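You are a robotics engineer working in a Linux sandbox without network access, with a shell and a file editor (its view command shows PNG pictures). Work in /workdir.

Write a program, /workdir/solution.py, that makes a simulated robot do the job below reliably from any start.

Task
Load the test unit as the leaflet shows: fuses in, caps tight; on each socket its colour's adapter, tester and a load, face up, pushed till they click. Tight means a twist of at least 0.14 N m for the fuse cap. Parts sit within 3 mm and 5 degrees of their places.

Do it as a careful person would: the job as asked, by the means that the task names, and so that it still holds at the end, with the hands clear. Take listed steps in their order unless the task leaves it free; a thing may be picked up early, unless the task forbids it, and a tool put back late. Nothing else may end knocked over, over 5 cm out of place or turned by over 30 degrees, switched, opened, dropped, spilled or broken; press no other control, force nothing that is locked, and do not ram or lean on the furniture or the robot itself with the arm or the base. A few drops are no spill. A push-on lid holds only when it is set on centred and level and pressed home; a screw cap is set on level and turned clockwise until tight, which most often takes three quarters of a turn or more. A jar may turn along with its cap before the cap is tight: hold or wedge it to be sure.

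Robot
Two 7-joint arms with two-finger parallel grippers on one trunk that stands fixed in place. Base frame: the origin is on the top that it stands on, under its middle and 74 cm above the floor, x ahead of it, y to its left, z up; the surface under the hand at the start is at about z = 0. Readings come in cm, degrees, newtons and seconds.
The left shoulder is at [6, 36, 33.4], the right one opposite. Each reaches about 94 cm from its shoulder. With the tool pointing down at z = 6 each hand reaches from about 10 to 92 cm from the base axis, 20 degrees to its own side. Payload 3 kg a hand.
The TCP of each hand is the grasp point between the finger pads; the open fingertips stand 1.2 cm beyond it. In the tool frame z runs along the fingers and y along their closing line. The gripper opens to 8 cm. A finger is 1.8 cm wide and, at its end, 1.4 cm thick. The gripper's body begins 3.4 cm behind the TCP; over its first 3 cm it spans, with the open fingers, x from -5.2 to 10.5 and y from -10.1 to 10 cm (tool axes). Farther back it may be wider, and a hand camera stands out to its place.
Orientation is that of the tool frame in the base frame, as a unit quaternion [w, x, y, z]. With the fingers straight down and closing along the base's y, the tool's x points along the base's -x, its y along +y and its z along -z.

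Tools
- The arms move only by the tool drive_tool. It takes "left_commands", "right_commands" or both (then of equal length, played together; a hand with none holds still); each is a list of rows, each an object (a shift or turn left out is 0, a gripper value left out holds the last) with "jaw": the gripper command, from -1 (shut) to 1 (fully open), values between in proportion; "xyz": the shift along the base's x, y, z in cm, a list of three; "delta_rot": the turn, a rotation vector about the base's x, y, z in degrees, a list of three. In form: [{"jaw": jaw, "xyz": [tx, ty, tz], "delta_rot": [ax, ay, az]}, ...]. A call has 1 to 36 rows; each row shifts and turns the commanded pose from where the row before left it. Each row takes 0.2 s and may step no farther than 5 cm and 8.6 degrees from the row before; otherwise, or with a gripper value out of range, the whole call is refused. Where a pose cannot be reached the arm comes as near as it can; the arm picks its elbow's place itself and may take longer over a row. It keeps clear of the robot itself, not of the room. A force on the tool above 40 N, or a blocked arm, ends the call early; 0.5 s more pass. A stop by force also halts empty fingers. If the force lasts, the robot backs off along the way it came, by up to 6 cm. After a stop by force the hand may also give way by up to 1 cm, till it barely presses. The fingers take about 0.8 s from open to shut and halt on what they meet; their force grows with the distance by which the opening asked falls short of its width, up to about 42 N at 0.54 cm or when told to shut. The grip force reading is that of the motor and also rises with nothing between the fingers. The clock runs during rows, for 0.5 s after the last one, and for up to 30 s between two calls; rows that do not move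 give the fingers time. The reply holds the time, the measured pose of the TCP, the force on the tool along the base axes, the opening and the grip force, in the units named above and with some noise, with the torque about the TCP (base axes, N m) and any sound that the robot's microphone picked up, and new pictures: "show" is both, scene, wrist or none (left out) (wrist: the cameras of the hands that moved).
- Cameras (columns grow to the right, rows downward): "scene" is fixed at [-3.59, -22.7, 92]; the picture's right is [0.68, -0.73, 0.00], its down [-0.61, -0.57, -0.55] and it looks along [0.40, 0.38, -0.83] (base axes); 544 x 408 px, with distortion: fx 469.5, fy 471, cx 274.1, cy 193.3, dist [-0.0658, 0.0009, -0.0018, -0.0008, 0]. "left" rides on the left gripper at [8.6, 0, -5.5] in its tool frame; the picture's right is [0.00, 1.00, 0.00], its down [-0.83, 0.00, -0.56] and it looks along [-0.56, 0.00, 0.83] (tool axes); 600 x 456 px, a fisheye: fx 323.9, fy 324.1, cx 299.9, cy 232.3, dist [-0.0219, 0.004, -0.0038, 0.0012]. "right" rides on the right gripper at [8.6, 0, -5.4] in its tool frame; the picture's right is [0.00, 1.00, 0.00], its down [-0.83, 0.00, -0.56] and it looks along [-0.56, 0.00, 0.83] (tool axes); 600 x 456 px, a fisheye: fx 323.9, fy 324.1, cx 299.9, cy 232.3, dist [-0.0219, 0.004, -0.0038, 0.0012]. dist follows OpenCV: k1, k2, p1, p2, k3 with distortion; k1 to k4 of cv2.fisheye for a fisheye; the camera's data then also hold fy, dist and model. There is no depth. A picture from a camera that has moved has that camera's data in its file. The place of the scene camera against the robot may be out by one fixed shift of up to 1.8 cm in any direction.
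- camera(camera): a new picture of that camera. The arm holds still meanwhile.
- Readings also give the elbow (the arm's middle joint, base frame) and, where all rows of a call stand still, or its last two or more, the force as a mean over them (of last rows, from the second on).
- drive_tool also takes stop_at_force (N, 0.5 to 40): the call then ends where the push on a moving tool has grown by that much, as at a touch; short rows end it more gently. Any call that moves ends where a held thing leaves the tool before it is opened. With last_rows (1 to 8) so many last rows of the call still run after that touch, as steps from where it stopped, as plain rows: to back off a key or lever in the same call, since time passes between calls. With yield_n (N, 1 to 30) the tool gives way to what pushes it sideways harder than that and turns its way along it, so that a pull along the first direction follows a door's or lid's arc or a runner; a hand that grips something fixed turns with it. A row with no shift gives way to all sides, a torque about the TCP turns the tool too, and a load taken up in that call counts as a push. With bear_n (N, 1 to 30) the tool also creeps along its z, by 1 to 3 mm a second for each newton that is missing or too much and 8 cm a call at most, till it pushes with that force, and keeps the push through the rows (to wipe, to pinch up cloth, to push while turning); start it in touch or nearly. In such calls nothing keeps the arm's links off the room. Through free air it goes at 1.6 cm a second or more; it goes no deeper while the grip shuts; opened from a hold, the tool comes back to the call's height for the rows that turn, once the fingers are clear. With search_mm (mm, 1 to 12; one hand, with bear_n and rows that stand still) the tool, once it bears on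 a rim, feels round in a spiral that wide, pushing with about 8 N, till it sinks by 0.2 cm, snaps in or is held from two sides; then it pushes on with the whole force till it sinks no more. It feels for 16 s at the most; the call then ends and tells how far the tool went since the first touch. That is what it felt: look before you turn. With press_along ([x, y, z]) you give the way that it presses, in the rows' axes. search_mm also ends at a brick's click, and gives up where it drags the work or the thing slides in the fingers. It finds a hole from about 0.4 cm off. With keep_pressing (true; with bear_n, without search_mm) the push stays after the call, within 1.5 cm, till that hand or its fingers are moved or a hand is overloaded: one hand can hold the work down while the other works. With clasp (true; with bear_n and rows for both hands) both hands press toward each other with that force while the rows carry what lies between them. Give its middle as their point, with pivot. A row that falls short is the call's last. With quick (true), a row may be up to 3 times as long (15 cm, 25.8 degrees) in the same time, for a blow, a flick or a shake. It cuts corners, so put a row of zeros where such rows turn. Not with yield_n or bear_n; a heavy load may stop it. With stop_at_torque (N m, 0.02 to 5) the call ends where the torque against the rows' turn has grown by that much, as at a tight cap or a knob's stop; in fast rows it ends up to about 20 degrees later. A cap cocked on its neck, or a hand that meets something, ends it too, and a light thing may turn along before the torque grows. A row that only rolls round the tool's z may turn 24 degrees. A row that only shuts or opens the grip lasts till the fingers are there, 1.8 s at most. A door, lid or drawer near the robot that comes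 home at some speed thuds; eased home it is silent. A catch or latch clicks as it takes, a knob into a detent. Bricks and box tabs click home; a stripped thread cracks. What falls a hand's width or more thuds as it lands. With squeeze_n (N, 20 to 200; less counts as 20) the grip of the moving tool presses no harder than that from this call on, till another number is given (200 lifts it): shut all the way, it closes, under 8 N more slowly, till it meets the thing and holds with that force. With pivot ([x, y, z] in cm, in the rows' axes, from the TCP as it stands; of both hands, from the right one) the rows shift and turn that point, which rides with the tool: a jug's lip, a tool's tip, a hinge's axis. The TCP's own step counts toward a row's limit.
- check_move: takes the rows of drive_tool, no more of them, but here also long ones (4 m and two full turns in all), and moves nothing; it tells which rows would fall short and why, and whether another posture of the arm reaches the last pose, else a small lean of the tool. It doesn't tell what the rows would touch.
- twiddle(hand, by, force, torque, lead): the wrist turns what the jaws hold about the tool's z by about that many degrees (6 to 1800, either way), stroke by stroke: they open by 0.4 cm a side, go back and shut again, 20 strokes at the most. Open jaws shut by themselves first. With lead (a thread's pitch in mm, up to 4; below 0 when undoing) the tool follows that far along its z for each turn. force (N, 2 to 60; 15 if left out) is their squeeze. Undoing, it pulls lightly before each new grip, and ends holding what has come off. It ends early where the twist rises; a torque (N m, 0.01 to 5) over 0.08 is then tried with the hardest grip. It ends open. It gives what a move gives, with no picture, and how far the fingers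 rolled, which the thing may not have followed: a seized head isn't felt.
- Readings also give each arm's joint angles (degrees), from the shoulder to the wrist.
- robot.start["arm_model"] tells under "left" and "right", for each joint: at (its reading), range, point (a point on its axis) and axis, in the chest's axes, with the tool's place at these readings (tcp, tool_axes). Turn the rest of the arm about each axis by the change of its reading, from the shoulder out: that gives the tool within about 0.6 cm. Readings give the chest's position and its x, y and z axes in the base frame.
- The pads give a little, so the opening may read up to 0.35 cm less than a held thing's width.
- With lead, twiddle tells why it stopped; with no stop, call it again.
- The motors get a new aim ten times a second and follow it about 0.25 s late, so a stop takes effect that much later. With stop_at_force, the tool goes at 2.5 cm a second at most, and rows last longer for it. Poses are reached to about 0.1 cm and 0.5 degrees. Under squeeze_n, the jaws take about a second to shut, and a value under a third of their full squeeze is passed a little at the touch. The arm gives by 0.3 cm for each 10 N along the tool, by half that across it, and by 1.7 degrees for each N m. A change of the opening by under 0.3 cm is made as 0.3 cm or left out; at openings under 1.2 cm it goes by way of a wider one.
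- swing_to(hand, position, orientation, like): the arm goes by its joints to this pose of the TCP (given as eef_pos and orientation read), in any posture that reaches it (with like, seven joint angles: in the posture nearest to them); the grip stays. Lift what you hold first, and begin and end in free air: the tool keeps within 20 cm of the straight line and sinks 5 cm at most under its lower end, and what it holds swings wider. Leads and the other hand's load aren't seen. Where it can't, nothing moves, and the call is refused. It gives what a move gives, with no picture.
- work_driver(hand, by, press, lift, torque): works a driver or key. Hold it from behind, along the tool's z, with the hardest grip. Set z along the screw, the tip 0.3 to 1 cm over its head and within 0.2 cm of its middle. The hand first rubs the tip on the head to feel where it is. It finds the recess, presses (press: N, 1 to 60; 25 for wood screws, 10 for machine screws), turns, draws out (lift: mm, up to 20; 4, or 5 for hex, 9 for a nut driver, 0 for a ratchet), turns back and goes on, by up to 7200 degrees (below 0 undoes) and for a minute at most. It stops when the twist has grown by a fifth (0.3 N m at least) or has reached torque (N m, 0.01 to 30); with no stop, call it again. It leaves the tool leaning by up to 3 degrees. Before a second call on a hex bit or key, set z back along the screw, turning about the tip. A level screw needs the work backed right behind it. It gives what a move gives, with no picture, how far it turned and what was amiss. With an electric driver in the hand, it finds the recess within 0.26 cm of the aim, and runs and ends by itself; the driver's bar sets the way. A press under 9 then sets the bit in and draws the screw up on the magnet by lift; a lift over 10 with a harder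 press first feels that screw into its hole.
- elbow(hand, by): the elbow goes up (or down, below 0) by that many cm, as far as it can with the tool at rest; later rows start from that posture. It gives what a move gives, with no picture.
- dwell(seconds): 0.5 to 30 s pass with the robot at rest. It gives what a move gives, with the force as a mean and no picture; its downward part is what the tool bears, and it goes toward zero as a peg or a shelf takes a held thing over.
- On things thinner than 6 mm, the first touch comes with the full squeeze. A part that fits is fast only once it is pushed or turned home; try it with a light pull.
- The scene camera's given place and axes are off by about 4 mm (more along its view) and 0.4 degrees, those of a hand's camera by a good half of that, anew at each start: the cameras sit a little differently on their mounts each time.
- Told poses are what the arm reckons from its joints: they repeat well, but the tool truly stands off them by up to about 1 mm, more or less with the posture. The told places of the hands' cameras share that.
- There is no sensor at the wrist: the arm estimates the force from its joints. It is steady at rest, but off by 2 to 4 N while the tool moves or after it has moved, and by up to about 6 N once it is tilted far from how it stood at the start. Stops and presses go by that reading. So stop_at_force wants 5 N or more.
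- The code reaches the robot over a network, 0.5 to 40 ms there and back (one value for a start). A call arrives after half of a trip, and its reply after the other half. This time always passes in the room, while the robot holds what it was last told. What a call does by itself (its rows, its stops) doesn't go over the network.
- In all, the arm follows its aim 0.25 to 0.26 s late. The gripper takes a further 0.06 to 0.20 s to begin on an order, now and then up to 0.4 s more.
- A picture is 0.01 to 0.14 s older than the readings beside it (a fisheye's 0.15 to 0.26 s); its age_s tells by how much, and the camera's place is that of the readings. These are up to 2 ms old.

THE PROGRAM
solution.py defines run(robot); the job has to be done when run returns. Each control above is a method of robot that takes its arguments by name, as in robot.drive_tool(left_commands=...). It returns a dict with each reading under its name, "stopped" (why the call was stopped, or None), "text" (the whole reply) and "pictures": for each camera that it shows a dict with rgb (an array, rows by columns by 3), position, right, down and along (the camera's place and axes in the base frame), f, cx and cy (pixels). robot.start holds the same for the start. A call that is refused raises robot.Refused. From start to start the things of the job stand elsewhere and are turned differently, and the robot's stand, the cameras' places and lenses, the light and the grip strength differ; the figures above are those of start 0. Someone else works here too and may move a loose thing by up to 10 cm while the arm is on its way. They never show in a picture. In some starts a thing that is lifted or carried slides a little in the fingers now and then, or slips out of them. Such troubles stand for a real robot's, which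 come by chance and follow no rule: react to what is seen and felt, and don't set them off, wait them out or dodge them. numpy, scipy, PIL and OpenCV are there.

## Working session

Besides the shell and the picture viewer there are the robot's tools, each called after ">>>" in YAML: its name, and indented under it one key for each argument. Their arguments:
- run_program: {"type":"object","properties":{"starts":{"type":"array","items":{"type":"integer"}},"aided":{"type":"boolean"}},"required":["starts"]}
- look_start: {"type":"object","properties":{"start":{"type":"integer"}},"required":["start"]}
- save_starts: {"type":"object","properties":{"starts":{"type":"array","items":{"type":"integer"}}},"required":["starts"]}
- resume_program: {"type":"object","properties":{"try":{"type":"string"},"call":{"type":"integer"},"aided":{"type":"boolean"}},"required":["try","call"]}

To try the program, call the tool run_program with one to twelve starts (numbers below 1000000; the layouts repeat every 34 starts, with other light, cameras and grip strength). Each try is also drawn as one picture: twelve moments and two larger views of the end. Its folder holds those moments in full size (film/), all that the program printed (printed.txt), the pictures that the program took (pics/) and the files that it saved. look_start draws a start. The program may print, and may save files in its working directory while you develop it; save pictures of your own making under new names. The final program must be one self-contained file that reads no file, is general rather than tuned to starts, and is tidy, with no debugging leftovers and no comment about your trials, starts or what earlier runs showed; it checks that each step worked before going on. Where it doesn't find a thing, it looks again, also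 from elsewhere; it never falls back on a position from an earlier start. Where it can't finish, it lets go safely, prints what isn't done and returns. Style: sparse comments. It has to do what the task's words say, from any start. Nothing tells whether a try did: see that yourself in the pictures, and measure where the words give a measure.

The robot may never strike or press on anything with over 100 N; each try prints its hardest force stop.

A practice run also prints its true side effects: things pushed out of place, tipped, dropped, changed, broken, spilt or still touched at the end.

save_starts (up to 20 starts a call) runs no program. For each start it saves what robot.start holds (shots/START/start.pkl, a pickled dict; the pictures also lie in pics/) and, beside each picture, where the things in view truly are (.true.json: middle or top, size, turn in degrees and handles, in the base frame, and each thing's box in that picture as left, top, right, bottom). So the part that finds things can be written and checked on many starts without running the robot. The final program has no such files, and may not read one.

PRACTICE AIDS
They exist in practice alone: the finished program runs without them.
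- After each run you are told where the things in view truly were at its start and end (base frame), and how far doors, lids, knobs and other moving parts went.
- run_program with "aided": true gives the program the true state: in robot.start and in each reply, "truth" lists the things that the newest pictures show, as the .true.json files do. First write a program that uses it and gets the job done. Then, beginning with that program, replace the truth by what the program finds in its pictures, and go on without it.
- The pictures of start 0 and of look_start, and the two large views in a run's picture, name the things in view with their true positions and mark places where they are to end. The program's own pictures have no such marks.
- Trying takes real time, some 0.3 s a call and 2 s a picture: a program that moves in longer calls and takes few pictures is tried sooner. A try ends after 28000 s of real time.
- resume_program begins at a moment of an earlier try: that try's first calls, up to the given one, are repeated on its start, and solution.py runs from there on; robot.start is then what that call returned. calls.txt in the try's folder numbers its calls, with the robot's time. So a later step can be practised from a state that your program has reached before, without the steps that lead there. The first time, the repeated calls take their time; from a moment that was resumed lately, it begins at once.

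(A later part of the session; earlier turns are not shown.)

```bash
cd /workdir && cat src/c_shape.py src/d_parts.py
```

```text
# What is larger inside an outline than outside, as weights of red, green and blue; "any" has no sign.
SIGNALS = {"red": (1, -0.5, -0.5), "yellow": (0.5, 0.5, -1), "green": (-0.5, 1, -0.5), "blue": (-0.5, -0.5, 1),
           "gold": (0.7, 0.3, -1), "dark": (-0.33,) * 3, "pale": (0.33,) * 3, "any": (0.33,) * 3}


class Shape:
    """Points on a thing's edges. An edge shows when just one of the two faces beside it is turned to the camera."""

    def __init__(self):
        self.samples, self.signless = np.zeros((0, 6, 3)), np.zeros(0, bool)

    def edge(self, a, b, faces, inside, signal, at=None):
        a, b = np.array(a, float), np.array(b, float)
        count = max(1, round(np.linalg.norm(b - a) / 0.3))
        at = np.linspace(0, 1, count + 2)[1:-1] if at is None else at
        rows = [(a + t * (b - a), unit_vector(b - a), *faces, inside, SIGNALS[signal]) for t in at]
        self.samples = np.concatenate([self.samples, rows])
        self.signless = np.r_[self.signless, [signal == "any"] * len(rows)]
        return self

    def mark(self, low, high, normal, signal, sign=1):
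        """A flat rectangle on a face; with sign -1 the signal lies round it."""
        first = np.flatnonzero(np.equal(normal, 0))[0]
        corners = np.array([low, low, high, high], float)
        corners[1, first], corners[3, first] = high[first], low[first]
        for a, b in zip(corners, np.roll(corners, -1, 0)):
            middle = (a + b) / 2
            self.edge(a, b, (normal, (0, 0, 0)), middle + sign * (corners.mean(0) - middle), signal)
        return self

    def prism(self, section, axis, low, high, signal, ends=("solid", "solid")):
        """A convex body along an axis. An end is solid, a border to another colour, or left out."""
        along, ring = np.eye(3)[axis], np.insert(section, axis, 0, 1)
        after = np.roll(ring, -1, 0)
        normals = unit_vector(np.cross(after - ring, along))
        normals *= np.sign((normals * ring).sum(1))[:, None]
        middle = along * (low + high) / 2
        for a, b, before, normal in zip(ring, after, np.roll(normals, 1, 0), normals):
            self.edge(a + low * along, a + high * along, (before, normal), middle, signal)
            for end, place, sign in zip(ends, (low, high), (-1, 1)):
                if end:
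                    face, inside = (sign * along, middle) if end == "solid" else ((0, 0, 0), (a + b) / 2 + middle)
                    self.edge(a + place * along, b + place * along, (normal, face), inside, signal)
        return self

    def turned(self, axes):
        shape = copy.copy(self)
        shape.samples = np.concatenate([self.samples[:, :5] @ axes.T, self.samples[:, 5:]], 1)
        return shape

    def match(self, view, frame, reach, level):
        """Looks across each edge that should show for the step in the picture that belongs to it."""
        points, tangents, first, second, inside, weights = np.moveaxis(self.samples, 1, 0)
        sight = frame.local((0, 0, 0)) - points
        pixels = view.lens(frame(points))
        shows = (((first * sight).sum(1) > 0) != ((second * sight).sum(1) > 0)) & view.sees(pixels, level)
        points, pixels, weights, signless = points[shows], pixels[shows], weights[shows], self.signless[shows]
        across = unit_vector(view.lens(frame(points + 0.01 * tangents[shows])) - pixels)[:, ::-1] * (1, -1)
        across *= np.where(((view.lens(frame(inside[shows])) - pixels) * across).sum(1) < 0, -1, 1)[:, None]
        offsets = np.arange(-reach - 1.5, reach + 1.6, 0.5)
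        line = view.sample(view.rgb, pixels[:, None] + offsets[:, None] * across[:, None])
        signal, light = (line * weights[:, None]).sum(2), line.mean(2)
        step = signal[:, 4:] - signal[:, :-4]
        step[signless] = abs(step[signless])
        before, peak, after, offsets = step[:, :-2], step[:, 1:-1], step[:, 2:], offsets[3:-3]
        contrast = peak / (light[:, 3:-3] + 25) * ((peak >= before) & (peak > after))
        best = np.arange(len(points)), (np.sqrt(contrast.clip(0)) / (1 + (offsets / reach) ** 2)).argmax(1)
        before, peak, after = before[best], peak[best], after[best]
        offset = offsets[best[1]] + 0.25 * (before - after) / np.minimum(before - 2 * peak + after, -1e-6)
        trust = ramp(contrast[best], 0.015, 0.06)
        return points, across, pixels + (offset * (trust > 0))[:, None] * across, trust


def fit(shape, views, place, spread, reaches=(6, 3, 2), level=2, start=None):
    """Fits a shape's edges to the views. place(step, view) is its frame in the camera's axes.

    Returns the step, which is expected to lie within the spread, and the share of edges that were found.
    """
    step, spread = np.zeros(len(spread)) if start is None else np.array(start, float), np.array(spread, float)
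    for reach in reaches:
        found = [shape.match(view, place(step, view), reach, level) for view in views]
        trust = np.concatenate([match[3] for match in found])
        if len(trust) < 12:
            return step, 0.0

        def misses(step):
            return np.concatenate([((view.lens(place(step, view)(points)) - target) * across).sum(1)
                                   for view, (points, across, target, _) in zip(views, found)])

        miss = misses(step)
        slopes = np.transpose([(misses(step + 1e-3 * d) - miss) * 1e3 for d in np.diag(spread)])
        change = np.zeros(len(step))
        for _ in range(5):
            weighted = slopes.T * trust / (1 + ((miss + slopes @ change) / (0.3 * reach)) ** 2) / 2
            change = -np.linalg.solve(weighted @ slopes + np.eye(len(step)), weighted @ miss + step / spread)
        step = step + change * spread
    return step, float(np.mean(trust * ramp(abs(miss + slopes @ change), 1.6, 0.8)))


def rounded(half_width, half_height, radius):
    angles = np.radians(np.arange(4)[:, None] * 90 + np.linspace(0, 90, 4 if radius else 1)).ravel()
    middles = np.repeat([(1, 1), (-1, 1), (-1, -1), (1, -1)], len(angles) // 4, 0)
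    return middles * (half_width - radius, half_height - radius) + radius * np.c_[np.cos(angles), np.sin(angles)]


def circle(radius):
    angles = np.radians(np.arange(0, 360, 15))
    return radius * np.c_[np.cos(angles), np.sin(angles)]


def unit_shape(channels=range(4)):
    shape = Shape()
    for channel, (x0, x1, half, z) in itertools.product(channels, UNIT_MARKS):
        y = CHANNEL_Y[channel]
        shape.mark((x0, y - half, z), (x1, y + half, z), (0, 0, 1), COLOURS[channel])
    return shape


def pad_shape():
    shape = Shape()
    for side in (-1, 1):
        inner, outer = 4.1 * side, 4.97 * side
        corners = [(-1.07, inner, -0.43), (-1.07, outer, -0.43), (0.9, outer, -0.43), (0.9, outer, 0.98),
                   (0.9, inner, 0.98)]
        for a, b in zip(corners, corners[1:]):
            shape.edge(a, b, ((1, 0, 0), (0, 0, 0)), (0.9, inner, -0.2), "dark", np.linspace(0.2, 0.8, 6))
    return shape


def calibrate(views, unit):
    """The unit's frame, the error of the camera's mount and the support for both.

    The open finger pads tell where the camera sits; the unit, seen from several sides, tells how it is turned.
    """
    def pads(step, view):
        return view.told.nudged(step).inverse() @ view.tool

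    def camera(step, view):
        return view.tool.nudged([0, 0, 0, *step[4:]]) @ pads(seat, view).inverse()

    def marks(step, view):
        return camera(step, view).inverse() @ unit.nudged([*step[:3], 0, 0, step[3]])

    shape, spread = pad_shape(), (0.25, 0.25, 0.35, 0.2, 0.2, 0.2)
    tries = [fit(shape, views[::3], pads, spread, (10, 6, 4), 1, np.r_[offset * (0.4, 0.4, 0.7), 0, 0, 0])
             for offset in grid(*[(-1, 0, 1)] * 3).reshape(-1, 3)]
    seat, sure = fit(shape, views, pads, spread, (4, 3), 1, max(tries, key=lambda found: found[1])[0])
    step, support = fit(unit_shape(), views, marks, (1, 1, 0.03, 2, 0.2, 0.2, 0.03), (14, 8, 4, 3, 2))
    mount = views[0].told.inverse() @ camera(step, views[0])
    return Frame.flat(*unit(step[:3])[:2], 0, unit.yaw + step[3]), mount, min(sure, support)


def fit_flat(shape, views, frame, spread=(0.5, 0.5, 0.1, 10), reaches=(6, 3, 2), level=2):
    """Fits a thing that stands level, by x, y, z and yaw."""
    def moved(step):
        return frame.nudged([*step[:3], 0, 0, step[3]])

    step, support = fit(shape, views, lambda step, view: view.camera.inverse() @ moved(step), spread, reaches, level)
    return moved(step), support


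def fit_plug(shape, homes):
    """How a plug that may droop in its port stands off its home, which is given as each view shows it."""
    def off(step):
        return Frame.flat(*step[:4]) @ Frame((3, 0, 0), turn("y", step[4])) @ Frame((-3, 0, 0))

    fits = [fit(shape, list(homes), lambda step, view: view.camera.inverse() @ homes[view] @ off(step),
                (0.4, 0.1, 0.05, 1, 3), (10, 6, 4, 3, 2), start=(x, 0, 0, 0, pitch))
            for x, pitch in ((0, 0), (0, -4), (-0.6, -6))]
    step, support = max(fits, key=lambda found: found[1])
    return off(step), support


# Plugs lie along x with the origin in the front face; fuses and caps stand along z on their origin.
# size: the body as low and high corner. nose: the plug's length. grip: the TCP in the part's axes.
Kind = collections.namedtuple("Kind", "size nose grip")
KINDS = {
    "fuse": Kind(((-0.5, -0.5, 0), (0.5, 0.5, 3.8)), 0, (0, 0, 3.4)),
    "cap": Kind(((-1.4, -1.4, 0), (1.4, 1.4, 2.8)), 0, (0, 0, 2.4)),
    "adapter": Kind(((-5.0, -2.2, -1.4), (0, 2.2, 1.4)), 1.6, (-3.3, 0, 0.5)),
    "tester": Kind(((-5.5, -1.2, -0.8), (0, 1.2, 0.8)), 1.2, (-3.5, 0, 0.6)),
    "load": Kind(((-4.0, -1.4, -1.0), (0, 1.4, 1.0)), 1.2, (-2.4, 0, 0.5)),
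}
ROLLS = {"fuse": (0, -90), "cap": (0,), "adapter": (0, 90, 180), "tester": (0, 90, 180), "load": (0, 90, 180)}
PLAIN = {"adapter": 0.0095, "tester": 0.013, "load": 0.027}  # the most detail that a plug's back shows


@functools.cache
def part_shape(kind, colour, lying):
    shape, rear = Shape(), (-1, 0, 0)
    if kind == "fuse" and lying:
        shape.prism(circle(0.48), 2, 0.92, 2.88, "pale", ("border", "border"))
        shape.prism(circle(0.48), 2, 0, 0.92, "any", ("solid", None))
        return shape.prism(circle(0.48), 2, 2.88, 3.8, "any", (None, "solid"))
    if kind == "fuse":
        return shape.prism(circle(0.48), 2, 0, 3.75, "any")
    if kind == "cap":
        return shape.prism(circle(1.41), 2, 0, 2.7, "dark")
    if kind == "adapter":
        section = rounded(2.155, 1.385, 0.42)
        shape.prism(section, 0, -3.73, 0, colour, ("border", "solid"))
        shape.prism(section, 0, -4.93, -3.73, "any", ("solid", None))
        return shape.mark((-4.93, -0.64, -0.16), (-4.93, 0.64, 0.25), rear, "dark")
    if kind == "tester":
        shape.prism(rounded(1.166, 0.765, 0.16), 0, -5.5, 0, colour)
        shape.mark((-4.34, -0.83, 0.765), (-0.96, 0.83, 0.765), (0, 0, 1), colour, -1)
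        return shape.mark((-5.5, -0.63, -0.18), (-5.5, 0.63, 0.23), rear, colour, -1)
    return shape.prism(rounded(1.384, 0.975, 0), 0, -4.07, 0, "gold")


def lying_size(kind, roll):
    return tuple((x, z, y) if roll % 180 else (x, y, z) for x, y, z in KINDS[kind].size)


def skin(low, high, spacing):
    points = grid(*[np.linspace(a, b, int((b - a) / spacing) + 2) for a, b in zip(low, high)]).reshape(-1, 3)
    return points[((points == low) | (points == high)).any(1)]


def box_distance(points, frame, low, high, radius=0.0):
    """The signed distance to a box whose upright edges are rounded."""
    x, y, z = (abs(frame.local(points) - np.add(low, high) / 2) - np.subtract(high, low) / 2 + (radius, radius, 0)).T
    side = np.hypot(x.clip(0), y.clip(0)) + np.maximum(x, y).clip(None, 0) - radius
    return np.hypot(side.clip(0), z.clip(0)) + np.maximum(side, z).clip(None, 0)


class Part:
    """A part in a level frame. One that has tumbled is rolled about that frame's x axis."""

    def __init__(self, kind, colour, frame, roll=0):
        self.kind, self.colour, self.frame, self.roll = kind, colour, frame, roll
        self.score, self.clicked, self.slides = 0.0, False, 0
        _, self.nose, self.grip = KINDS[kind]
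        self.hold = np.array([*self.grip, 0, 0, 0])  # how the hand can take it where it is set in

    @property
    def upright(self):
        """Whether it stands on its round end, so that its yaw doesn't matter."""
        return not (self.nose or self.roll)

    @property
    def size(self):
        return lying_size(self.kind, self.roll)

    @property
    def shape(self):
        return part_shape(self.kind, self.colour, self.roll != 0).turned(turn("x", self.roll))

    @property
    def centre(self):
        return np.mean(self.size, 0)

    @property
    def middle(self):
        return self.frame(self.centre)

    @property
    def points(self):
        """Points on its surface, in its own axes."""
        return skin(self.size[0], np.add(self.size[1], (self.nose, 0, 0)), 0.8)

    def distance(self, points):
        if not self.nose:
            return box_distance(points, self.frame, *self.size, self.size[1][0])
        half = self.size[1][1] / 2
        return np.minimum(box_distance(points, self.frame, *self.size),
                          box_distance(points, self.frame, (0, -half, -0.3), (self.nose, half, 0.3)))

    def settled(self, yaw):
        """Puts the part on the table or on a sheet that lies there; an upright one gets the given yaw."""
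        x, y, z = self.frame.origin
        floor = -self.size[0][2]
        self.frame = Frame.flat(x, y, np.clip(z, floor, floor + 0.2), yaw if self.upright else self.frame.yaw)
        return self

    def __str__(self):
        return f"{self.colour or ''} {self.kind}".strip()


def block(length, width, gap, weight):
    """A stamp for a filled rectangle with nothing round it."""
    x, y = length / 2, width / 2
    rim = [(-x, x, y + gap, y + gap + 0.7), (-x, x, -y - gap - 0.7, -y - gap),
           (x + gap, x + gap + 0.7, -y, y), (-x - gap - 0.7, -x - gap, -y, y)]
    return [(1, 0.2 - x, x - 0.2, 0.2 - y, y - 0.2)] + [(-weight / 4, *box) for box in rim]


def blobs(views, kind, colour, roll, xs, ys, cell):
    """Per place on the table, how much it looks like the middle of a part, and at which yaw."""
    def layer(name, *heights):
        return np.min([plan_view(views, name, grid(xs, ys, [z])[:, :, 0]) for z in heights], 0)

    _, width, height = np.ptp(lying_size(kind, roll), axis=0)
    if kind == "fuse" and roll:
        image, boxes = layer("speck", 0.6), block(0.9, 3.8, 0.5, 0.9)
    elif kind == "fuse":
        image, boxes = layer("speck", 0.5, 1.2, 2.6, 3.4) + layer("glint", 3.8), block(0.9, 0.9, 0.5, 0.9)
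    elif kind == "cap":
        image, boxes = layer("dark", 0.6, 2.6), block(2.3, 2.3, 0.35, 0.9)
    elif kind == "adapter":
        image, boxes = layer(colour, height + 0.1), block(3.7, width - 0.1, 0.4, 1.6)
    elif kind == "tester":
        display = [] if roll else [(-0.6, -1.25, 1.25, -0.5, 0.5)]
        image, boxes = layer(colour, height), block(5.7, width + 0.2, 0.4, 1.2) + display
    else:
        image, boxes = layer("gold", height - 0.4), block(4.0, width, 0.4, 1.6)
    scores = np.array([cv2.filter2D(image, -1, stamp(boxes, yaw, cell))
                       for yaw in range(0, 180 if KINDS[kind].nose or roll else 1, 10)])
    return scores.max(0), 10 * scores.argmax(0)


def shows_plug(views, part):
    """How well the tip of a USB plug shows in front of a part."""
    half, top = (0.22, 0.6) if part.roll % 180 else (0.6, 0.22)
    tip, corners = Shape(), [(0.5, -half, top), (1.2, -half, top), (1.2, half, top), (0.5, half, top)]
    for a, b in zip(corners, corners[1:]):
        tip.edge(a, b, ((0, 0, 1), (0, 0, 0)), (0.8, 0, top), "any", (0.2, 0.4, 0.6, 0.8))
    return fit_flat(tip, views, part.frame, (0.1, 0.05, 0.05, 1), (2, 2))[1]


def shows_face(views, part, roll):
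    """Above 0 if print, display or fins show where this roll puts a plug's face, below 0 if it is plain there."""
    frame, (_, half, top) = part.frame @ Frame(axes=turn("x", roll)), KINDS[part.kind].size[1]
    face = frame(grid(np.arange(-2.8, -0.6, 0.05), np.arange(0.6 - half, half - 0.6, 0.05), [top])[:, :, 0])
    total, weights = 0, 1e-6
    for view in views:
        pixels, sight = view.pixel(face), frame.local(view.camera.origin) - (-2, 0, top)
        image = view.sample(view.rgb, pixels)
        detail = (cv2.GaussianBlur(image, (0, 0), 1) - cv2.GaussianBlur(image, (0, 0), 3)) / (image.max(2).mean() + 40)
        weight = view.sees(pixels).all() * (max(0, unit_vector(sight)[2] - 0.25) * 100 / (sight @ sight)) ** 2
        total, weights = total + weight * math.log(detail.std() / PLAIN[part.kind] + 1e-3), weights + weight
    return total / weights


def likelier_roll(views, part):
    """Of the two rolls that give a plug the same outline, the one that its face speaks for."""
    return max((part.roll, wrap(part.roll + 180)), key=lambda roll: shows_face(views, part, roll))


def shows_rod(views, frame):
    """How much a rod looks like a fuse: pale, warmer in tone than what lies beside it, and standing free."""
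    marks = []
    for view in views:
        side = unit_vector(np.cross(view.camera.origin - frame.origin, frame.axes[:, 2]))
        axis = frame(np.outer(np.linspace(0.5, 3.5, 7), (0, 0, 1)))
        pixels = view.pixel(axis[:, None] + np.outer((-1.1, -0.85, -0.2, 0.2, 0.85, 1.1), side))
        left, rod, right = view.sample(view.rgb, pixels).reshape(7, 3, 2, 3).mean(2).transpose(1, 0, 2)
        warmth = [(strip[:, 0] - strip[:, 2]) / (strip.mean(1) + 20) for strip in (left, rod, right)]
        warm = ramp(warmth[1] - np.maximum(warmth[0], warmth[2]), 0, 0.04)
        alone = ramp(abs(left - right).mean(1) / (rod.mean(1) + 20), 0.25, 0.05)
        pale = view.sample(view.colour("plain"), pixels)[:, 2:4].mean(1) / 255
        marks += list(((warm + alone) / 2 + (pale - 1))[view.sees(pixels).all(1)])
    return np.mean(marks or [0])


def find_parts(views, kind, colour, roll, low, high):
    """The parts of a kind that lie between two corners of the table with this roll, likeliest first."""
    cell, size = 0.25, lying_size(kind, roll)
    xs, ys = (np.arange(a, b, cell) for a, b in zip(low, high))
    strength, yaws = blobs(views, kind, colour, roll, xs, ys, cell)
    peaks = np.argwhere((strength == ndimage.maximum_filter(strength, 7)) & (strength > 0.08))
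    peaks = sorted(peaks, key=lambda peak: -strength[tuple(peak)])[:{"fuse": 80, "cap": 40, "load": 8}.get(kind, 3)]
    found = []
    for i, j in peaks:
        place = np.array([xs[i], ys[j], -size[0][2]])
        near = [view for view in views if view.sees(view.pixel(place[None]))[0]]
        near = sorted(near, key=lambda view: np.linalg.norm(view.camera.origin - place))[:5]
        tries = []
        flips = range(0, 360, {"adapter": 90, "tester": 180, "load": 180}.get(kind, 360))
        slides = (0, -0.8, 0.8) if kind == "fuse" and roll and strength[i, j] > 0.3 else (0,)
        for flip, slide in itertools.product(flips, slides) if near else ():
            middle = (-1.85, 0, 0) if kind == "adapter" else np.mean(size, 0) * (1, 1, 0) + (0, slide, 0)
            part = Part(kind, colour, Frame.flat(*place, yaws[i, j] + flip) @ Frame(middle).inverse(), roll)
            part.frame, score = fit_flat(part.shape, near, part.frame, (0.5, 0.5, 0.1, 8),
                                         (14, 9, 5, 3, 2) if kind == "cap" else (7, 4, 3, 2))
            if kind == "fuse":
                rod = part.frame @ Frame(axes=turn("x", roll))
                score = 0.6 * score + 0.4 * shows_rod(near, rod) + 0.1 * plan_view(near, "glint", rod([[0, 0, 3.8]]))[0]
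            part.score = score * ramp(strength[i, j], -0.1, 0.2)
            tries.append((score + (shows_plug(near, part) if kind in ("tester", "load") else 0), part))
        found += [max(tries, key=lambda one: one[0])[1]] if tries else []
    parts = []
    for part in sorted(found, key=lambda part: -part.score):
        if all(np.linalg.norm(part.middle - other.middle) > 1.8 * size[1][1] for other in parts):
            parts.append(part)
    return parts
```

```bash
cd /workdir && cat src/e_room.py
```

```text
def height_map(views, xs, ys):
    """How high things stand on the table: at a thing's own height, its edges fall together in all views."""
    def sights(z):
        points = np.float32(grid(xs, ys, [z])[:, :, 0])
        for view in views:
            pixels, near = view.pixel(points), 1100 / ((points - view.camera.origin) ** 2).sum(-1)
            yield pixels, np.float32(cv2.erode(np.uint8(view.sees(pixels)), np.ones((3, 3))) * np.minimum(1, near ** 2))

    levels, layers = np.arange(0, 13, 0.6), []
    best = [np.zeros(view.free.shape, np.float32) for view in views]
    for z in levels:
        seen, total, alone = list(sights(z)), 0, 0
        for view, (pixels, weight) in zip(views, seen):
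            image = np.log(cv2.GaussianBlur(view.sample(view.rgb, pixels), (0, 0), 0.7) + 25)
            slope = np.dstack([cv2.Sobel(image, -1, 1, 0), cv2.Sobel(image, -1, 0, 1)])
            slope *= (weight / np.sqrt((slope ** 2).sum(2) + 1))[..., None]
            total, alone = total + slope, alone + (slope ** 2).sum(2)
        pairs = sum(weight for _, weight in seen) ** 2 - sum(weight ** 2 for _, weight in seen)
        layers.append(cv2.GaussianBlur(((total ** 2).sum(2) - alone) / (pairs + 0.3), (0, 0), 1))
        for image, (pixels, weight) in zip(best, seen):
            some = (weight > 0) & (layers[-1] > 0.1)
            np.maximum.at(image, tuple(np.int32(pixels[some] + 0.5).T[::-1]), layers[-1][some])
    best, height = [cv2.dilate(image, np.ones((3, 3))) for image in best], np.zeros(layers[0].shape)
    for z, layer in zip(levels, layers):
        seen = list(sights(z))
        rival = sum(weight * View.sample(image, pixels) for image, (pixels, weight) in zip(best, seen))
        height[layer > np.maximum(0.35, 0.9 * rival / (sum(weight for _, weight in seen) + 1e-3))] = z
    return height


@functools.cache
def hand_points(opening):
    finger = skin((-0.9, 0, -3.4), (0.9, 1.4, 1.2), 0.4)
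    finger[:, 1] += opening / 2 + 0.58 * (-0.6 - finger[:, 2]).clip(0)
    body = [skin(low, high, 0.8 if high[2] > -5 else 1.7) for low, high in hand_boxes(opening)[4:]]
    wrist = [np.insert(circle(4.8), 2, z, 1) for z in np.arange(-26, -10, 2)]
    return np.vstack([finger, finger * (1, -1, 1), *body, *wrist])


def risk(gaps):
    return np.sum(12 * np.exp(-gaps.clip(0) / 0.12) + 2 * np.exp(-gaps / 0.5) + 0.3 * np.exp(-gaps / 2))


class Room:
    """What the hand has to keep clear of: the parts, and a distance field of all that stays where it is."""
    CELL = np.array([0.35, 0.35, 0.7])

    def __init__(self, unit, arms):
        self.unit, self.loose, self.fitted = unit, [], {}
        self.low = unit.origin + (-48, -54, 0)
        self.xs, self.ys, self.zs = map(np.arange, self.low, unit.origin + (26, 54, 37), self.CELL)
        self.table = grid(self.xs, self.ys, [0]).reshape(-1, 3)
        slope = unit @ Frame((6.5, 0, 0), turn("y", 31))
        boxes = [(unit, (0, -13.95, 0), (2, 13.95, 5.35)), (unit, (2, -15.5, 0), (8.4, 15.5, 5.85)),  # the unit
                 (unit, (9, -22.3, 0), (30, 22.3, 5.8)), (slope, (0, -21.7, 6.5), (30, 21.7, 37)),  # its leaflet
                 (slope, (0.9, -90, 0), (30, -38.7, 37)), (slope, (0.5, 43.7, 0), (30, 90, 37)),  # the stands beside it
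                 (Frame(), (-6.5, -6.5, 0), (6.5, 6.5, 4), 6.5), (Frame(), (-4, -4, 0), (4, 4, 90), 4)]  # the post
        boxes += [(Frame.flat(*arm.shoulder[:2]), (-7.3, -7.3, 0), (7.3, 7.3, 40), 7.3) for arm in arms]
        self.fixed = np.array([np.float32(np.min([box_distance(self.table + (0, 0, z), *box) for box in boxes], 0))
                               for z in self.zs]).T.reshape(len(self.xs), len(self.ys), -1)
        self.field, self.bare = self.fixed.copy(), None

    @property
    def parts(self):
        return self.loose + list(self.fitted.values())

    def map_clutter(self, views):
        """Maps what stands on the table besides the known things, and how far the table is bare."""
        height = height_map(views, self.xs, self.ys)
        bare = plan_view(views, "bare", self.table.reshape(*height.shape, 3)) > 0.6
        known = self.fixed[:, :, 3] < 2.5
        for part in self.parts:
            known |= part.distance(self.table + (0, 0, part.middle[2])).reshape(bare.shape) < 1.2
        self.bare = ndimage.distance_transform_edt(ndimage.binary_closing(bare | known, iterations=2), self.CELL[0])
        height[bare | known | (height < 1)] = 0
        for top, least in ((8, 150), (3.3, 40)):  # small, tall patches are mismatches
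            patches = ndimage.label(height > top)[0]
            height[(patches > 0) & (np.bincount(patches.ravel())[patches] < least)] = 0
        height = ndimage.rank_filter(height, -5, 3)
        self.field[:] = self.fixed
        for top in np.unique(height)[1:]:
            beside = ndimage.distance_transform_edt(height < top, self.CELL[0]) - 0.5 - ramp(top, 3.3, 5)
            for level, z in enumerate(self.zs):
                distance = np.hypot(beside.clip(0), z - top - 0.2) if z > top + 0.2 else beside
                self.field[:, :, level] = np.minimum(self.field[:, :, level], distance)

    def has_place_for(self, part):
        """Whether a part that seems to be there would stand free of the unit and the other parts."""
        middle = part.middle[None]
        gap = ndimage.map_coordinates(self.fixed, self.cells(middle), order=1, mode="nearest")[0]
        gaps = [other.distance(middle * (1, 1, 0) + (0, 0, other.middle[2]))[0] for other in self.parts]
        x, y, _ = self.unit.local(part.middle)
        at_sockets = part.kind == "fuse" and abs(x) < 1.7 and abs(y) < 15
        return (gap > 0 or at_sockets) and min(gaps, default=1) > 0.3

    def cells(self, points):
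        return ((points - self.low) / self.CELL).T

    def clearance(self, points):
        return ndimage.map_coordinates(self.field, self.cells(points), order=1, mode="nearest")

    def is_clear(self, pose):
        return self.clearance(Frame.tool(pose)(hand_points(8.0))).min() > 1

    def gaps(self, points, parts):
        """The least distance of the points to the things that stay, and to each part that is near."""
        gaps, points = [self.clearance(points).min() - 0.1], points[points[:, 2] < 11]
        for part in parts if len(points) else ():
            near = abs(points - part.middle).max(1) < 6
            if near.any():
                gaps.append(part.distance(points[near]).min())
        return np.array(gaps)
```

```bash
cd /workdir && wc src/* && head -c 29000 src/p_job.py
```

```text
   88   343  2634 src/a_head.py
  140  1007  7685 src/b_view.py
  173  1214  9069 src/c_shape.py
  215  1501 11107 src/d_parts.py
  114   808  6466 src/e_room.py
  138   839  7560 src/m_arm.py
  198  1454 10510 src/n_plan.py
  593  3394 30669 src/p_job.py
 1659 10560 85700 total
# Camera places in the unit's frame, with the hand's yaw and pitch.
SURVEY = [(-5, -30, 32, 30, 20), (-22, -28, 32, 15, 24), (-22, -9, 32, 0, 24), (-5, -14, 27, 65, 12),
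          (-5, -6, 32, 0, 20), (-5, 14, 27, -65, 12), (-22, 9, 32, 0, 24), (-22, 28, 32, -15, 24),
          (-5, 30, 32, -30, 20)]
NEAR_SURVEY = [(-26, y, 27, -y, 48) for y in (28, 14, 0, -14, -28)]
LOW_SURVEY = [(x, y, 24, 0, 15) for x in (-18, -3) for y in (-34, -17, 0, 17, 34)]
SURVEY_SHIFTS = ((0, 0, 0), (2, 5, 1), (-3, -5, 1))
RESTS_ON = {"cap": "fuse", "tester": "adapter", "load": "tester"}
SAG = {"adapter": 0.07, "tester": 0.14, "load": 0.2}
STROKE = (-3.3, 0, -0.1), (-0.7, 0, 0.4)
CAP_TRAVEL = 0.47
TRIES = 5
# Where a plug feels for its port, sideways and up from where the port was seen.
PROBES = [(0, 0)] + [(radius * math.sin(math.radians(angle)), radius * math.cos(math.radians(angle)))
                     for radius, first in ((0.14, 0), (0.25, 30), (0.29, 0)) for angle in range(first, 360, 60)]


class Job:
    def __init__(self, robot):
        self.robot, self.arms = robot, [Arm(robot, side) for side in ("left", "right")]
        self.arm = self.room = self.plan = self.held = self.hold = self.source = self.as_taken = None
        self.surveys, self.stale, self.gripping, self.doubted, self.done = 0, False, False, [], set()
        self.fallen, self.target = set(), np.zeros(6)

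    def check_grip(self):
        if self.held and ("left the tool" in (self.arm.reply["stopped"] or "") or self.arm.read("grip_width") < 0.5):
            lost, self.held, self.stale = self.held, None, True
            self.fallen.add(lost.kind)
            note("LOST", lost, self.room.unit.local(self.arm.frame.origin))  #DBG
            raise Failed(f"the {lost} slipped out")

    def check(self, stopped):
        """Whether a touch that was asked for ended the move. Any other stop is a failure."""
        self.check_grip()
        if stopped and "asked" not in stopped:
            raise Failed(f"the arm stopped: {stopped[:60]}")
        return bool(stopped)

    def go(self, *poses, **options):
        return self.check(self.arm.move(*poses, **options))

    def travel(self, goal, **options):
        """Goes over all that stands on the table to a pose, and tells whether the arm got there."""
        points = hand_points(8.0 if options.get("opening") == 8 else 5.0)[::2]
        if self.held:
            points = np.vstack([points, Frame.tool(self.hold).local(self.held.points)])
        self.check(self.arm.unwind())
        for _ in range(3):
            way = self.plan.route(goal, points) if self.plan else self.arm.arc(self.arm.pose, goal)
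            stopped = self.arm.move(*way, **options)
            self.check(None if stopped == "out of reach" else stopped)
            self.check(self.arm.unwind())
            if not stopped:
                return True
        return False

    def get_above(self, pose, **options):
        """Goes to where the hand comes down from, and tells whether it can go on to the pose."""
        self.target = pose
        if self.travel(hover(pose), **options) and self.arm.can_follow(descent(pose)[1:]):
            return True
        note("unreachable", pose)  #DBG
        self.plan.avoid.append(pose)
        return False

    def come_down(self, pose, force):
        stopped = self.arm.move(pose, stop_at_force=force, rest=1)
        self.check_grip()
        if stopped and np.linalg.norm(self.arm.frame.origin - pose[:3]) > 0.3:
            self.stale |= stopped != "out of reach"
            raise Failed("something is in the hand's way")

    def rise(self):
        if self.arm.pose[2] < CARRY - 1:
            self.go(*descent(self.arm.pose)[1::-1])

    def shut(self, squeeze):
        self.gripping = True
        self.check(self.arm.send([{"jaw": -1}], squeeze_n=squeeze))
        return self.arm.read("grip_width")

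    def let_go(self, by=1.0):
        self.held, self.gripping = None, False
        self.check(self.arm.send([{"jaw": min(8, self.arm.read("grip_width") + by) / 4 - 1}]))

    def glimpse_unit(self):
        views = [View(picture) for picture in self.robot.start["pictures"].values()]
        for bearing in (40, 15, -10, 60):
            score, unit = max((find_unit([view]) for view in views), key=lambda found: found[0])
            note("unit", score, unit and unit.origin)  #DBG
            if score > 0.35:
                return unit
            for arm in self.arms:
                arm.stand_by(bearing, 20)
            views = [View(self.robot.camera(camera="scene")["pictures"]["scene"])] + [arm.look() for arm in self.arms]
        raise Failed("the test unit was not found")

    def locate(self):
        """Takes the arm that is nearest to the unit, parks the other and measures the unit and the camera."""
        unit, support = self.glimpse_unit(), 0
        self.arm, idle = sorted(self.arms, key=lambda arm: np.linalg.norm(arm.shoulder - unit.origin))
        idle.stand_by(35)
        self.arm.stand_by()
        while support < 0.5 - 0.03 * self.surveys:
            if self.surveys > len(SURVEY_SHIFTS):
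                raise Failed("the test unit could not be measured")
            views = self.look_round(unit, SURVEY)
            unit = find_unit(views)[1] or unit
            found, mount, support = calibrate(views, unit)
            note("cal", found.origin, found.yaw, support)  #DBG
        for view in views:
            view.camera = view.told @ mount
        self.arm.mount, self.room = mount, Room(found, self.arms)
        self.plan = Planner(self.arm, self.room)
        self.take_stock(views)

    def look_from(self, poses):
        return [self.arm.look() for pose in poses
                if self.arm.reaches(pose) and (not self.room or self.room.is_clear(pose))
                and self.travel(pose, opening=8, rest=1)]

    def look_round(self, unit, places):
        poses, shift = [], SURVEY_SHIFTS[self.surveys % len(SURVEY_SHIFTS)]
        self.surveys += 1
        for *place, yaw, pitch in places:
            angles = unit.yaw + yaw, pitch, 0
            poses.append(np.r_[unit(np.add(place, shift)) - Frame.tool((0, 0, 0, *angles))(CAMERA_IN_TOOL), angles])
        views = self.look_from(poses)
        if len(views) < 3 and places is SURVEY:
            raise Failed("the table could not be looked over")
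        return views

    def take_stock(self, views=()):
        """Finds the parts that are not fitted yet; where some are missing or unsure, it looks from more places."""
        room = self.room
        for places in ([] if views else SURVEY, NEAR_SURVEY, LOW_SURVEY):
            views = [*views, *self.look_round(room.unit, places)]
            wanted = collections.Counter(
                (kind, COLOURS[channel] if kind in ("adapter", "tester") else None)
                for kind in KINDS for channel in range(4) if (kind, channel) not in room.fitted)
            corners = room.unit.origin[:2] + ((-46, -48), (22, 48))
            found = [part for kind, colour in wanted for roll in (ROLLS[kind] if kind in self.fallen else (0,))
                     for part in find_parts(views, kind, colour, roll, *corners)]
            for part in found:  # far off, many a strip looks like a lying fuse
                part.score -= 0.003 * np.linalg.norm(part.middle - room.unit.origin) * (part.roll and not part.nose)
            room.loose = []
            for part in sorted(found, key=self.belief, reverse=True):
                if part.score > 0.52 and wanted[part.kind, part.colour] and room.has_place_for(part):
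                    wanted[part.kind, part.colour] -= 1
                    room.loose.append(part.settled(room.unit.yaw))
                    if part.nose and part.kind in self.fallen:
                        part.roll = likelier_roll(views, part)
            room.map_clutter(views)
            self.stale = False
            note("stock", len(room.loose), dict(+wanted), [f"{p} {p.roll} {p.score:.2f}" for p in room.loose if p.roll] or "", [f"{p} {p.score:.2f} {room.unit.local(p.middle).round()[:2]}" for p in sorted(room.loose, key=self.belief)[:1]])  #DBG
            if not wanted.total() and all(self.belief(part) > 0.58 for part in room.loose):
                return
        self.fallen |= {kind for kind, _ in +wanted}

    def doubts(self, part):
        """How often a part that was thought to lie here could not be seen or reached."""
        return sum(np.linalg.norm(part.middle - place) < 0.7 for place in self.doubted)

    def belief(self, part):
        return part.score - 0.1 * self.doubts(part)

    def doubt(self, part, why):
        self.doubted.append(part.middle)
        self.stale = True
        raise Failed(why)

    def look_closer(self, part):
        x, y, _ = part.middle - self.arm.shoulder
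        poses = [np.r_[part.middle, math.degrees(math.atan2(y, x)) + yaw, pitch, 0]
                 for pitch, yaw in ((45, -30), (45, 30), (10, 30), (10, -30))]
        views = self.look_from([raised(hover(pose), 1) for pose in poses])
        if views:
            self.measure(part, views, (0.5, 0.5, 0.1, 4))

    def measure(self, part, views, spread):
        """Corrects the place of a loose part, and tells whether it was seen there."""
        starts = [(0, 0, 0)] + [(-0.6, 0, 0), (0.6, 0, 0), (0, -0.5, 0), (0, 0.5, 0)] * bool(part.nose)
        fits = [fit_flat(part.shape, views, part.frame @ Frame(start), spread, (12, 7, 4, 3, 2)) for start in starts]
        frame, support = max(fits, key=lambda found: found[1] + 0.15 * (found is fits[0]))
        note("low", len(views), support, part.frame.local(frame.origin), frame.yaw - part.frame.yaw)  #DBG
        if support > 0.42:
            part.frame = Frame(frame.origin, part.frame.axes) if part.upright else frame
        return support > 0.42

    def reach_for(self, part, home):
        """Brings the open fingers over a loose part and looks at it. Returns the grip, if it lies as thought."""
        grip = self.plan.grip(part, home, 45)
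        if not grip:
            self.doubt(part, f"no room to take the {part}")
        pose, roll = tool_at(part.frame, grip.hold), part.roll
        note("pick", part, self.room.unit.local(part.middle)[:2], grip.cost, grip.hold, grip.opening, grip.direct, roll)  #DBG
        if not self.get_above(pose, opening=grip.opening):
            return None
        self.come_down(above(pose, LOOK_HEIGHT), 12)
        views = [self.arm.look()]
        seen = self.measure(part, views, (0.3, 0.3, 0.07, 3))
        if not seen and not self.doubts(part):
            self.doubt(part, f"the {part} is not where it was")
        if part.nose: note("face", shows_face(views, part, 0))  #DBG
        if part.nose and part.kind in self.fallen and not roll % 180:
            part.roll = likelier_roll(views, part)
        if part.nose and not seen and part.score < 0.7:  # it may lean on something, so it is first laid flat
            grip = grip._replace(direct=False)
        return grip if part.roll == roll else self.rise()

    def pick(self, part, home):
        """Takes a loose part, and tells whether it can be fitted as it is held."""
        if not self.plan.grip(part, home, 10):
            self.look_closer(part)
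            x, y, _ = self.room.unit.local(part.middle)
            if part.kind == "fuse" and part.upright and x > -0.5 and abs(y) < 11 and not self.plan.grip(part, home, 18):
                self.rake(x, y)
        for _ in range(10):
            grip = self.reach_for(part, home)
            if grip:
                break
        else:
            self.doubt(part, f"the {part} is out of reach")
        pose = tool_at(part.frame, grip.hold)
        self.arm.move(above(pose, LOOK_HEIGHT - 0.3))
        self.come_down(pose, 9)
        ready = self.take(part, grip.hold, grip.opening) and grip.direct and not part.roll
        self.room.loose.remove(part)
        self.as_taken = self.arm.look() if part.nose and ready and home else None
        self.rise()
        if part.roll and grip.direct:
            self.roll_over()
        return ready

    def roll_over(self):
        """Reckons the held part as rolled; the hand leans over for that on its way to put it down."""
        part, (*place, yaw, pitch, _) = self.held, self.hold
        by, lean = swing(yaw, pitch), 80 if part.nose else 90  # a plug drops the rest of the way
        part.roll, pitch = wrap(part.roll + by), pitch - lean * np.sign(pitch)
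        x, y, z = turn("x", lean * np.sign(by)) @ place
        self.hold = np.array([x, y, max(z, part.size[0][2] + 0.15 + hand_depth(8.0, pitch, 0)), yaw, pitch, 0])

    def rake(self, x, y):
        """Draws a fuse out from between two sockets by its top, with a finger in the gap on each side of one."""
        middle = min(CHANNEL_Y, key=lambda middle: abs(middle - y))
        top, out = (tool_at(self.room.unit, (min(x, 0.7) - by, middle, 5.0, 0, 0, 0)) for by in (0, 3))
        if self.get_above(top, opening=6.1):
            self.come_down(raised(top, 2), 9)
            self.come_down(raised(top, 0.3), 7)
            self.feel(raised(top, -0.2), 5)
            self.go(raised(out, self.arm.pose[2] - top[2]), step=0.4, bear_n=6)
        self.stale = True
        self.fallen.add("fuse")
        raise Failed("the fuse had to be drawn out from between the sockets")

    def take(self, part, hold, opening):
        """Shuts the fingers on a part, and tells whether they hold it square across."""
        frame = Frame.flat(*part.frame.origin, self.arm.pose[3]) if part.upright else part.frame
        x, y, z = frame.local(self.arm.frame.origin)
        x -= 0.12 * (part.kind == "fuse" and part.upright)  # it looks nearer than it is
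        yaw = 0 if part.upright else 90 * round(hold[3] / 90)
        width, least = self.shut(200 if part.nose else 30), 2 * part.size[1][1 if part.nose else 0]
        note("shut", width, x, z)  #DBG
        if not least - 0.35 < width < opening - 0.2:
            self.stale = True
            self.fallen.add(part.kind)
            self.let_go(opening - width)
            raise Failed(f"the {part} was missed")
        self.held, self.hold = part, np.array([x, y if abs(yaw) == 90 else part.centre[1], z, yaw, hold[4], 0])
        self.source = self.arm.pose, frame, part.roll
        return width < least + 0.25

    def put_down(self, home):
        """Stands the held part on a free place, from where it can be taken for its home, or else where it was."""
        part, opening = self.held, round(min(8, self.arm.read("grip_width") + 1.2), 1)
        for _ in range(4):
            spot = self.plan.spot(part, self.hold, opening, home)
            pose = spot and tool_at(spot, self.hold)
            if spot and self.get_above(pose, rest=1):
                break
        else:
            pose, spot, part.roll = self.source
            note("put back")  #DBG
            if not self.get_above(pose, rest=1):
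                raise Failed(f"no free place for the {part}")
            self.plan.avoid.append(pose)
        note("put", part, self.room.unit.local(spot.origin)[:2], spot.yaw)  #DBG
        self.go(above(pose, LOOK_HEIGHT), raised(pose, 1.2))
        self.go(raised(pose, -0.1), step=0.2, stop_at_force=6)
        self.let_go(1.2)
        part.frame = spot
        self.room.loose.append(part)
        self.rise()

    def has_slid(self, view=None):
        """Whether the front of the held plug lies elsewhere in the hand's picture than when it was taken."""
        if not self.as_taken or self.held.slides >= 3:
            return False
        view, (low, high) = view or self.arm.look(), self.held.size
        front = Frame.tool(self.hold).local(grid((low[0] / 2, 0), (low[1], high[1]), high[2:]).reshape(-1, 3))
        mask = cv2.fillConvexPoly(np.zeros_like(view.free), cv2.convexHull(np.int32(view.pixel(view.tool(front)))), 1)
        mask = (cv2.dilate(mask, np.ones((7, 1))) & (view.free == 2))[..., None]
        match = sum(cv2.matchTemplate(now, (before * mask)[30:-30, 30:-30], cv2.TM_CCORR)
                    for now, before in zip(view.slopes(), self.as_taken.slopes()))
        shift = np.subtract(np.unravel_index(match.argmax(), match.shape), 30)
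        slid = np.hypot(*shift) > 3.2 and match[29:32, 29:32].max() < 0.95 * match.max()
        note("hand", shift, match[29:32, 29:32].max() / match.max(), "SLID" * int(slid))  #DBG
        self.held.slides += slid
        return slid

    def sight(self, kind, channel, mark, pitch, near, aside=0):
        """Looks down at a point of a channel. Returns the view and the part's home as the near channels show it."""
        unit, height = self.room.unit, 12.5 if KINDS[kind].nose else 16
        x, _, z = Frame.tool((0, 0, height, 0, pitch, 0))(CAMERA_IN_TOOL)
        x = min(5.5, mark - x - (z - 5) * math.tan(math.radians(27 - pitch)))
        if not self.travel(tool_at(unit, (x, CHANNEL_Y[channel] + aside, height, 0, pitch, 0)), rest=1):
            raise Failed("the channel is out of reach")
        view, marks = self.arm.look(), unit_shape(other for other in range(4) if abs(other - channel) <= near)
        seen, support = fit_flat(marks, [view], unit, (0.15, 0.15, 0.1, 0.3), (8, 4, 3, 2))
        shift = unit.inverse() @ self.plan.home(kind, channel)
        note("sight", support, (unit @ shift).local((seen @ shift).origin), seen.yaw - unit.yaw)  #DBG
        return view, (seen if support > 0.4 else unit) @ shift

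    def aim(self, part, channel):
        """Looks at the held part's home from close by. Returns the view and where the part has to go in."""
        below = self.room.fitted.get((RESTS_ON.get(part.kind), channel)) if part.nose else None
        mark = self.room.unit.local(below.middle)[0] if below else 2 if part.nose else 4.2
        view, part.frame = self.sight(part.kind, channel, mark, self.hold[4], 1)
        if below:
            port = Frame((below.size[0][0], 0, 0))
            expected = part.frame @ port.inverse()
            seen, support = fit_flat(below.shape, [view], expected, (0.15, 0.1, 0.04, 1), (8, 4, 3, 2))
            note("below", support, part.frame.local((seen @ port).origin), seen.yaw - part.frame.yaw)  #DBG
            if support > 0.4:
                return view, seen @ port
        return view, part.frame

    def approach(self, pose):
        self.go(raised(pose, self.arm.pose[2] - pose[2]), raised(pose, 2.5))
        self.come_down(pose, 10)

    def lower_in(self, part, home):
        """Stands the held fuse in its holder or the cap on it, and tells whether it went in."""
        depth, end, rim = (2.3, 0.55, 1.2) if part.kind == "fuse" else (1.8, -0.15, 0.45)
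        goal = tool_at(home, self.hold)
        self.approach(raised(goal, depth + 0.6))
        self.go(raised(goal, depth + 0.3), rest=1)
        self.feel(raised(goal, end), 7)
        note("at", part, home.local(self.arm.frame.origin) - self.hold[:3])  #DBG
        if self.arm.frame.origin[2] > goal[2] + rim:
            self.bear(6, (0, 0, -1), search_mm=4)
            note("search", home.local(self.arm.frame.origin) - self.hold[:3], self.arm.reply.get("heard"))  #DBG
        if self.arm.frame.origin[2] > goal[2] + rim:  # a cap that the thread has taken resists a light pull
            self.feel(raised(goal, depth + 0.6), 12)
            note("pull", home.local(self.arm.frame.origin) - self.hold[:3])  #DBG
        return self.arm.frame.origin[2] < goal[2] + depth - 0.6

    def plug_in(self, part, home):
        """Feels for the port, and tells whether the tip of the held plug went in."""
        mouth = home @ Frame((-part.nose, 0, -0.03 if part.kind == "load" else 0.06))

        def at(*place):
            return tool_at(mouth @ Frame(place), self.hold)

        self.approach(at(-0.6, 0, 0))
        if self.has_slid():
            return False
        self.arm.clicked = False
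        for probe in PROBES:
            self.go(at(-0.3, *probe), rest=1)
            self.feel(at(0.8, *probe), 9)
            note("probe", part, probe, mouth.local(self.arm.frame.origin) - self.hold[:3], self.arm.reply.get("heard"))  #DBG
            if mouth.local(self.arm.frame.origin)[0] - self.hold[0] > 0.28:
                return True
        self.go(at(-0.6, 0, 0))
        return False

    def push_home(self, part):
        """Pushes a plug until it clicks. One that is held askew jams, so it is also tried higher and lower."""
        for lift in (0, 0.3, -0.3, 0.6, 0):
            self.bear(25, part.frame.axes[:, 0])
            note("at", part, part.frame.local(self.arm.frame.origin) - self.hold[:3], self.arm.reply.get("heard"))  #DBG
            part.clicked |= self.arm.clicked
            if part.clicked:
                return self.line_up(part, 0)
            self.line_up(part, lift)

    def line_up(self, part, lift):
        """Eases the push and brings the held plug into line, for plugs have play and stay as they are left."""
        x = part.frame.local(self.arm.frame.origin)[0] - self.hold[0]
        self.go(tool_at(part.frame @ Frame((x - 0.3, 0, SAG[part.kind] + lift)), self.hold), rest=1)

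    def straighten(self, load, home):
        """Lets a light grip slide along a load, forward and a little upward. That takes the droop out of its row."""
        start, end = (tool_at(home @ Frame(place), load.hold * (0, 1, 1, 1, 1, 1)) for place in STROKE)
        self.go(start, rest=1)
        self.shut(20)
        self.go(end, step=0.4, stop_at_force=33)
        note("stroke", load, home.local(self.arm.frame.origin) - load.hold[:3] * (0, 1, 1), self.arm.read("wrist_force"))  #DBG
        self.let_go()

    def feel(self, pose, force):
        """Goes slowly toward a pose until the force is met."""
        self.arm.move(pose, step=0.2, stop_at_force=force)
        self.check_grip()

    def bear(self, force, way, **options):
        self.arm.send([{}] * (1 if options else 8), bear_n=force, press_along=np.array(way).tolist(), **options)
        self.check_grip()

    def bring(self, part, channel):
        """Sets a part in. One that is not held as it has to be is put down and taken anew."""
        home = self.plan.home(part.kind, channel)
        for in_the_way in (self.plan.blockers, self.plan.crowding):
            for other in in_the_way(part, home):
                note("away", other)  #DBG
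                self.pick(other, None)
                self.put_down(None)
        for _ in range(6):
            if self.pick(part, home):
                view, port = self.aim(part, channel)
                if not self.has_slid(view) and (self.plug_in if part.nose else self.lower_in)(part, port):
                    self.room.fitted[part.kind, channel], self.held = part, None
                    if part.nose:
                        part.hold = self.hold
                        self.push_home(part)
                    return self.let_go()
                self.plan.avoid.append(self.target)
                self.rise()
            self.put_down(home)
        raise Failed(f"the {part} does not go in")

    def screw(self, home):
        """Turns the cap clockwise, stroke by stroke, until it holds against several strokes running."""
        middle, twists = tool_at(home, (0, 0, 2.25, 0, 0, 0)), collections.deque([0] * 4, 4)
        self.go(middle)
        for stroke in range(40):
            self.go(middle + (0, 0, 0, 38, 0, 0), spin=20)
            self.shut(40)
            end = middle - (0, 0, 0, 34 - 10 * (stroke % 3), 0, 0)  # the twist varies over the knurls
            self.check(self.arm.send(self.arm.rows([end], spin=13) + [{"delta_rot": [0, 0, -by]} for by in (3, 2, 1)]))
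            twist = self.arm.read("moment")[2]
            self.let_go()
            twists.append(twist - self.arm.read("moment")[2])
            trace.append("%.2f" % twists[-1])  #DBG
            if np.mean(twists) > 0.17:
                note("screw", " ".join(trace)); trace.clear()  #DBG
                return self.go(middle, spin=20)
        note("screw", " ".join(trace)); trace.clear()  #DBG
        raise Failed("the cap does not get tight")

    def inspect(self, part, channel, slack=0.0):
        """Whether a part that was set in is seen to be all the way home. If it is gone, it counts as loose again."""
        self.rise()
        mark = self.room.unit.local(self.plan.home(part.kind, channel)(part.centre))[0]
        sight = functools.partial(self.sight, part.kind, channel, mark, np.clip(self.arm.pose[4], 0, 25))
        view, home = sight(0 if part.nose else 1)
        if part.kind == "fuse":
            end, panel = (view.sample(view.rgb, view.pixel(home(np.insert(circle(radius), 2, z, 1)))).mean()
                          for radius, z in ((0.25, 3.8), (1.8, 1.65)))
            there = seated = end > 1.3 * panel
            note("seen", end, panel)  #DBG
        elif part.kind == "cap":
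            home = home @ Frame((0, 0, -CAP_TRAVEL))
            part.frame, support = fit_flat(part.shape, [view], home, (0.03, 0.05, 0.4, 1), (10, 6, 4, 3, 2))
            there, seated = support > 0.35, home.local(part.frame.origin)[2] < 0.17
            note("seen", support, home.local(part.frame.origin))  #DBG
        else:
            off, support = fit_plug(part.shape, dict([(view, home), sight(0, -15 * np.sign(CHANNEL_Y[channel]))]))
            part.frame, droop = home @ off, -off(part.centre)[2]
            there, part.clicked = support > 0.35, part.clicked and off.origin[0] > -0.48
            seated = (part.clicked or off.origin[0] > -0.3) and abs(droop) < 0.22 + slack
            note("seen", part, support, off.origin[0], PORT_Z - droop, "" if seated else "OFF")  #DBG
        if not there:
            del self.room.fitted[part.kind, channel]
            self.stale = True
            raise Failed(f"the {part} is not in its place")
        return seated

    def take_again(self, part, frame):
        """Brings the open fingers down round a part that is set in, and returns their opening."""
        pose, opening = tool_at(frame, part.hold), 2 * part.size[1][1] + 1.2
        pose[4] -= math.degrees(math.asin(frame.axes[2, 0]))
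        if not self.get_above(pose, opening=opening):
            raise Failed(f"the {part} is out of reach")
        self.come_down(above(pose, LOOK_HEIGHT), 12)
        self.come_down(pose, 9)
        return opening

    def mend(self, plug, home):
        """Pushes a plug again that is not home. A load that only droops is just straightened."""
        opening = self.take_again(plug, plug.frame)
        if plug.kind != "load" or not plug.clicked:
            self.take(plug, plug.hold, opening)
            self.held, plug.frame, self.arm.clicked = None, home, False
            self.push_home(plug)
            self.let_go()
        if plug.kind == "load":
            self.straighten(plug, home)

    def secure(self, part, channel, in_hand):
        """Screws a cap tight, and makes sure that a part is home."""
        home = part.frame if in_hand else self.plan.home(part.kind, channel)
        if part.kind == "cap":
            if not in_hand:
                self.inspect(part, channel)
                self.take_again(part, home)
            self.screw(home)
        if part.kind == "load" and in_hand and part.clicked:
            self.straighten(part, home)
        if self.inspect(part, channel) and (part.clicked or not part.nose):
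            return
        if part.nose:
            self.mend(part, home)
        if not self.inspect(part, channel, 0.06):
            raise Failed(f"the {part} is not all the way home")

    def choose(self, kind, channels):
        """The part and the channel that are easiest to do next."""
        pairs = [(len(self.plan.blockers(part, self.plan.home(kind, channel))), channel, part)
                 for channel in channels for part in self.room.loose
                 if part.kind == kind and part.colour in (None, COLOURS[channel])]
        if not pairs:
            self.stale = True
            raise Failed(f"no {kind} was found")
        pairs.sort(key=lambda pair: pair[:2])
        for limit in (5, 15, 45):
            best = None
            for blockers, channel, part in pairs:
                grip = self.plan.grip(part, self.plan.home(kind, channel), limit - 3 * blockers)
                if grip:
                    best, limit = (part, channel), grip.cost + 3 * blockers - 0.5
            if best:
                return best
        return pairs[0][2], pairs[0][1]

    def fit_all(self, kind):
        fitted = self.room.fitted
        tries = {channel: 0 for channel in range(4) if kind not in RESTS_ON or (RESTS_ON[kind], channel) in self.done}
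        while tries:
            channels = [channel for channel in tries if (kind, channel) in fitted]
            channels = channels or [channel for channel in tries if tries[channel] == min(tries.values())]
            channel = channels[0]
            try:
                self.recover()
                new = (kind, channel) not in fitted
                if new:
                    part, channel = self.choose(kind, 
```

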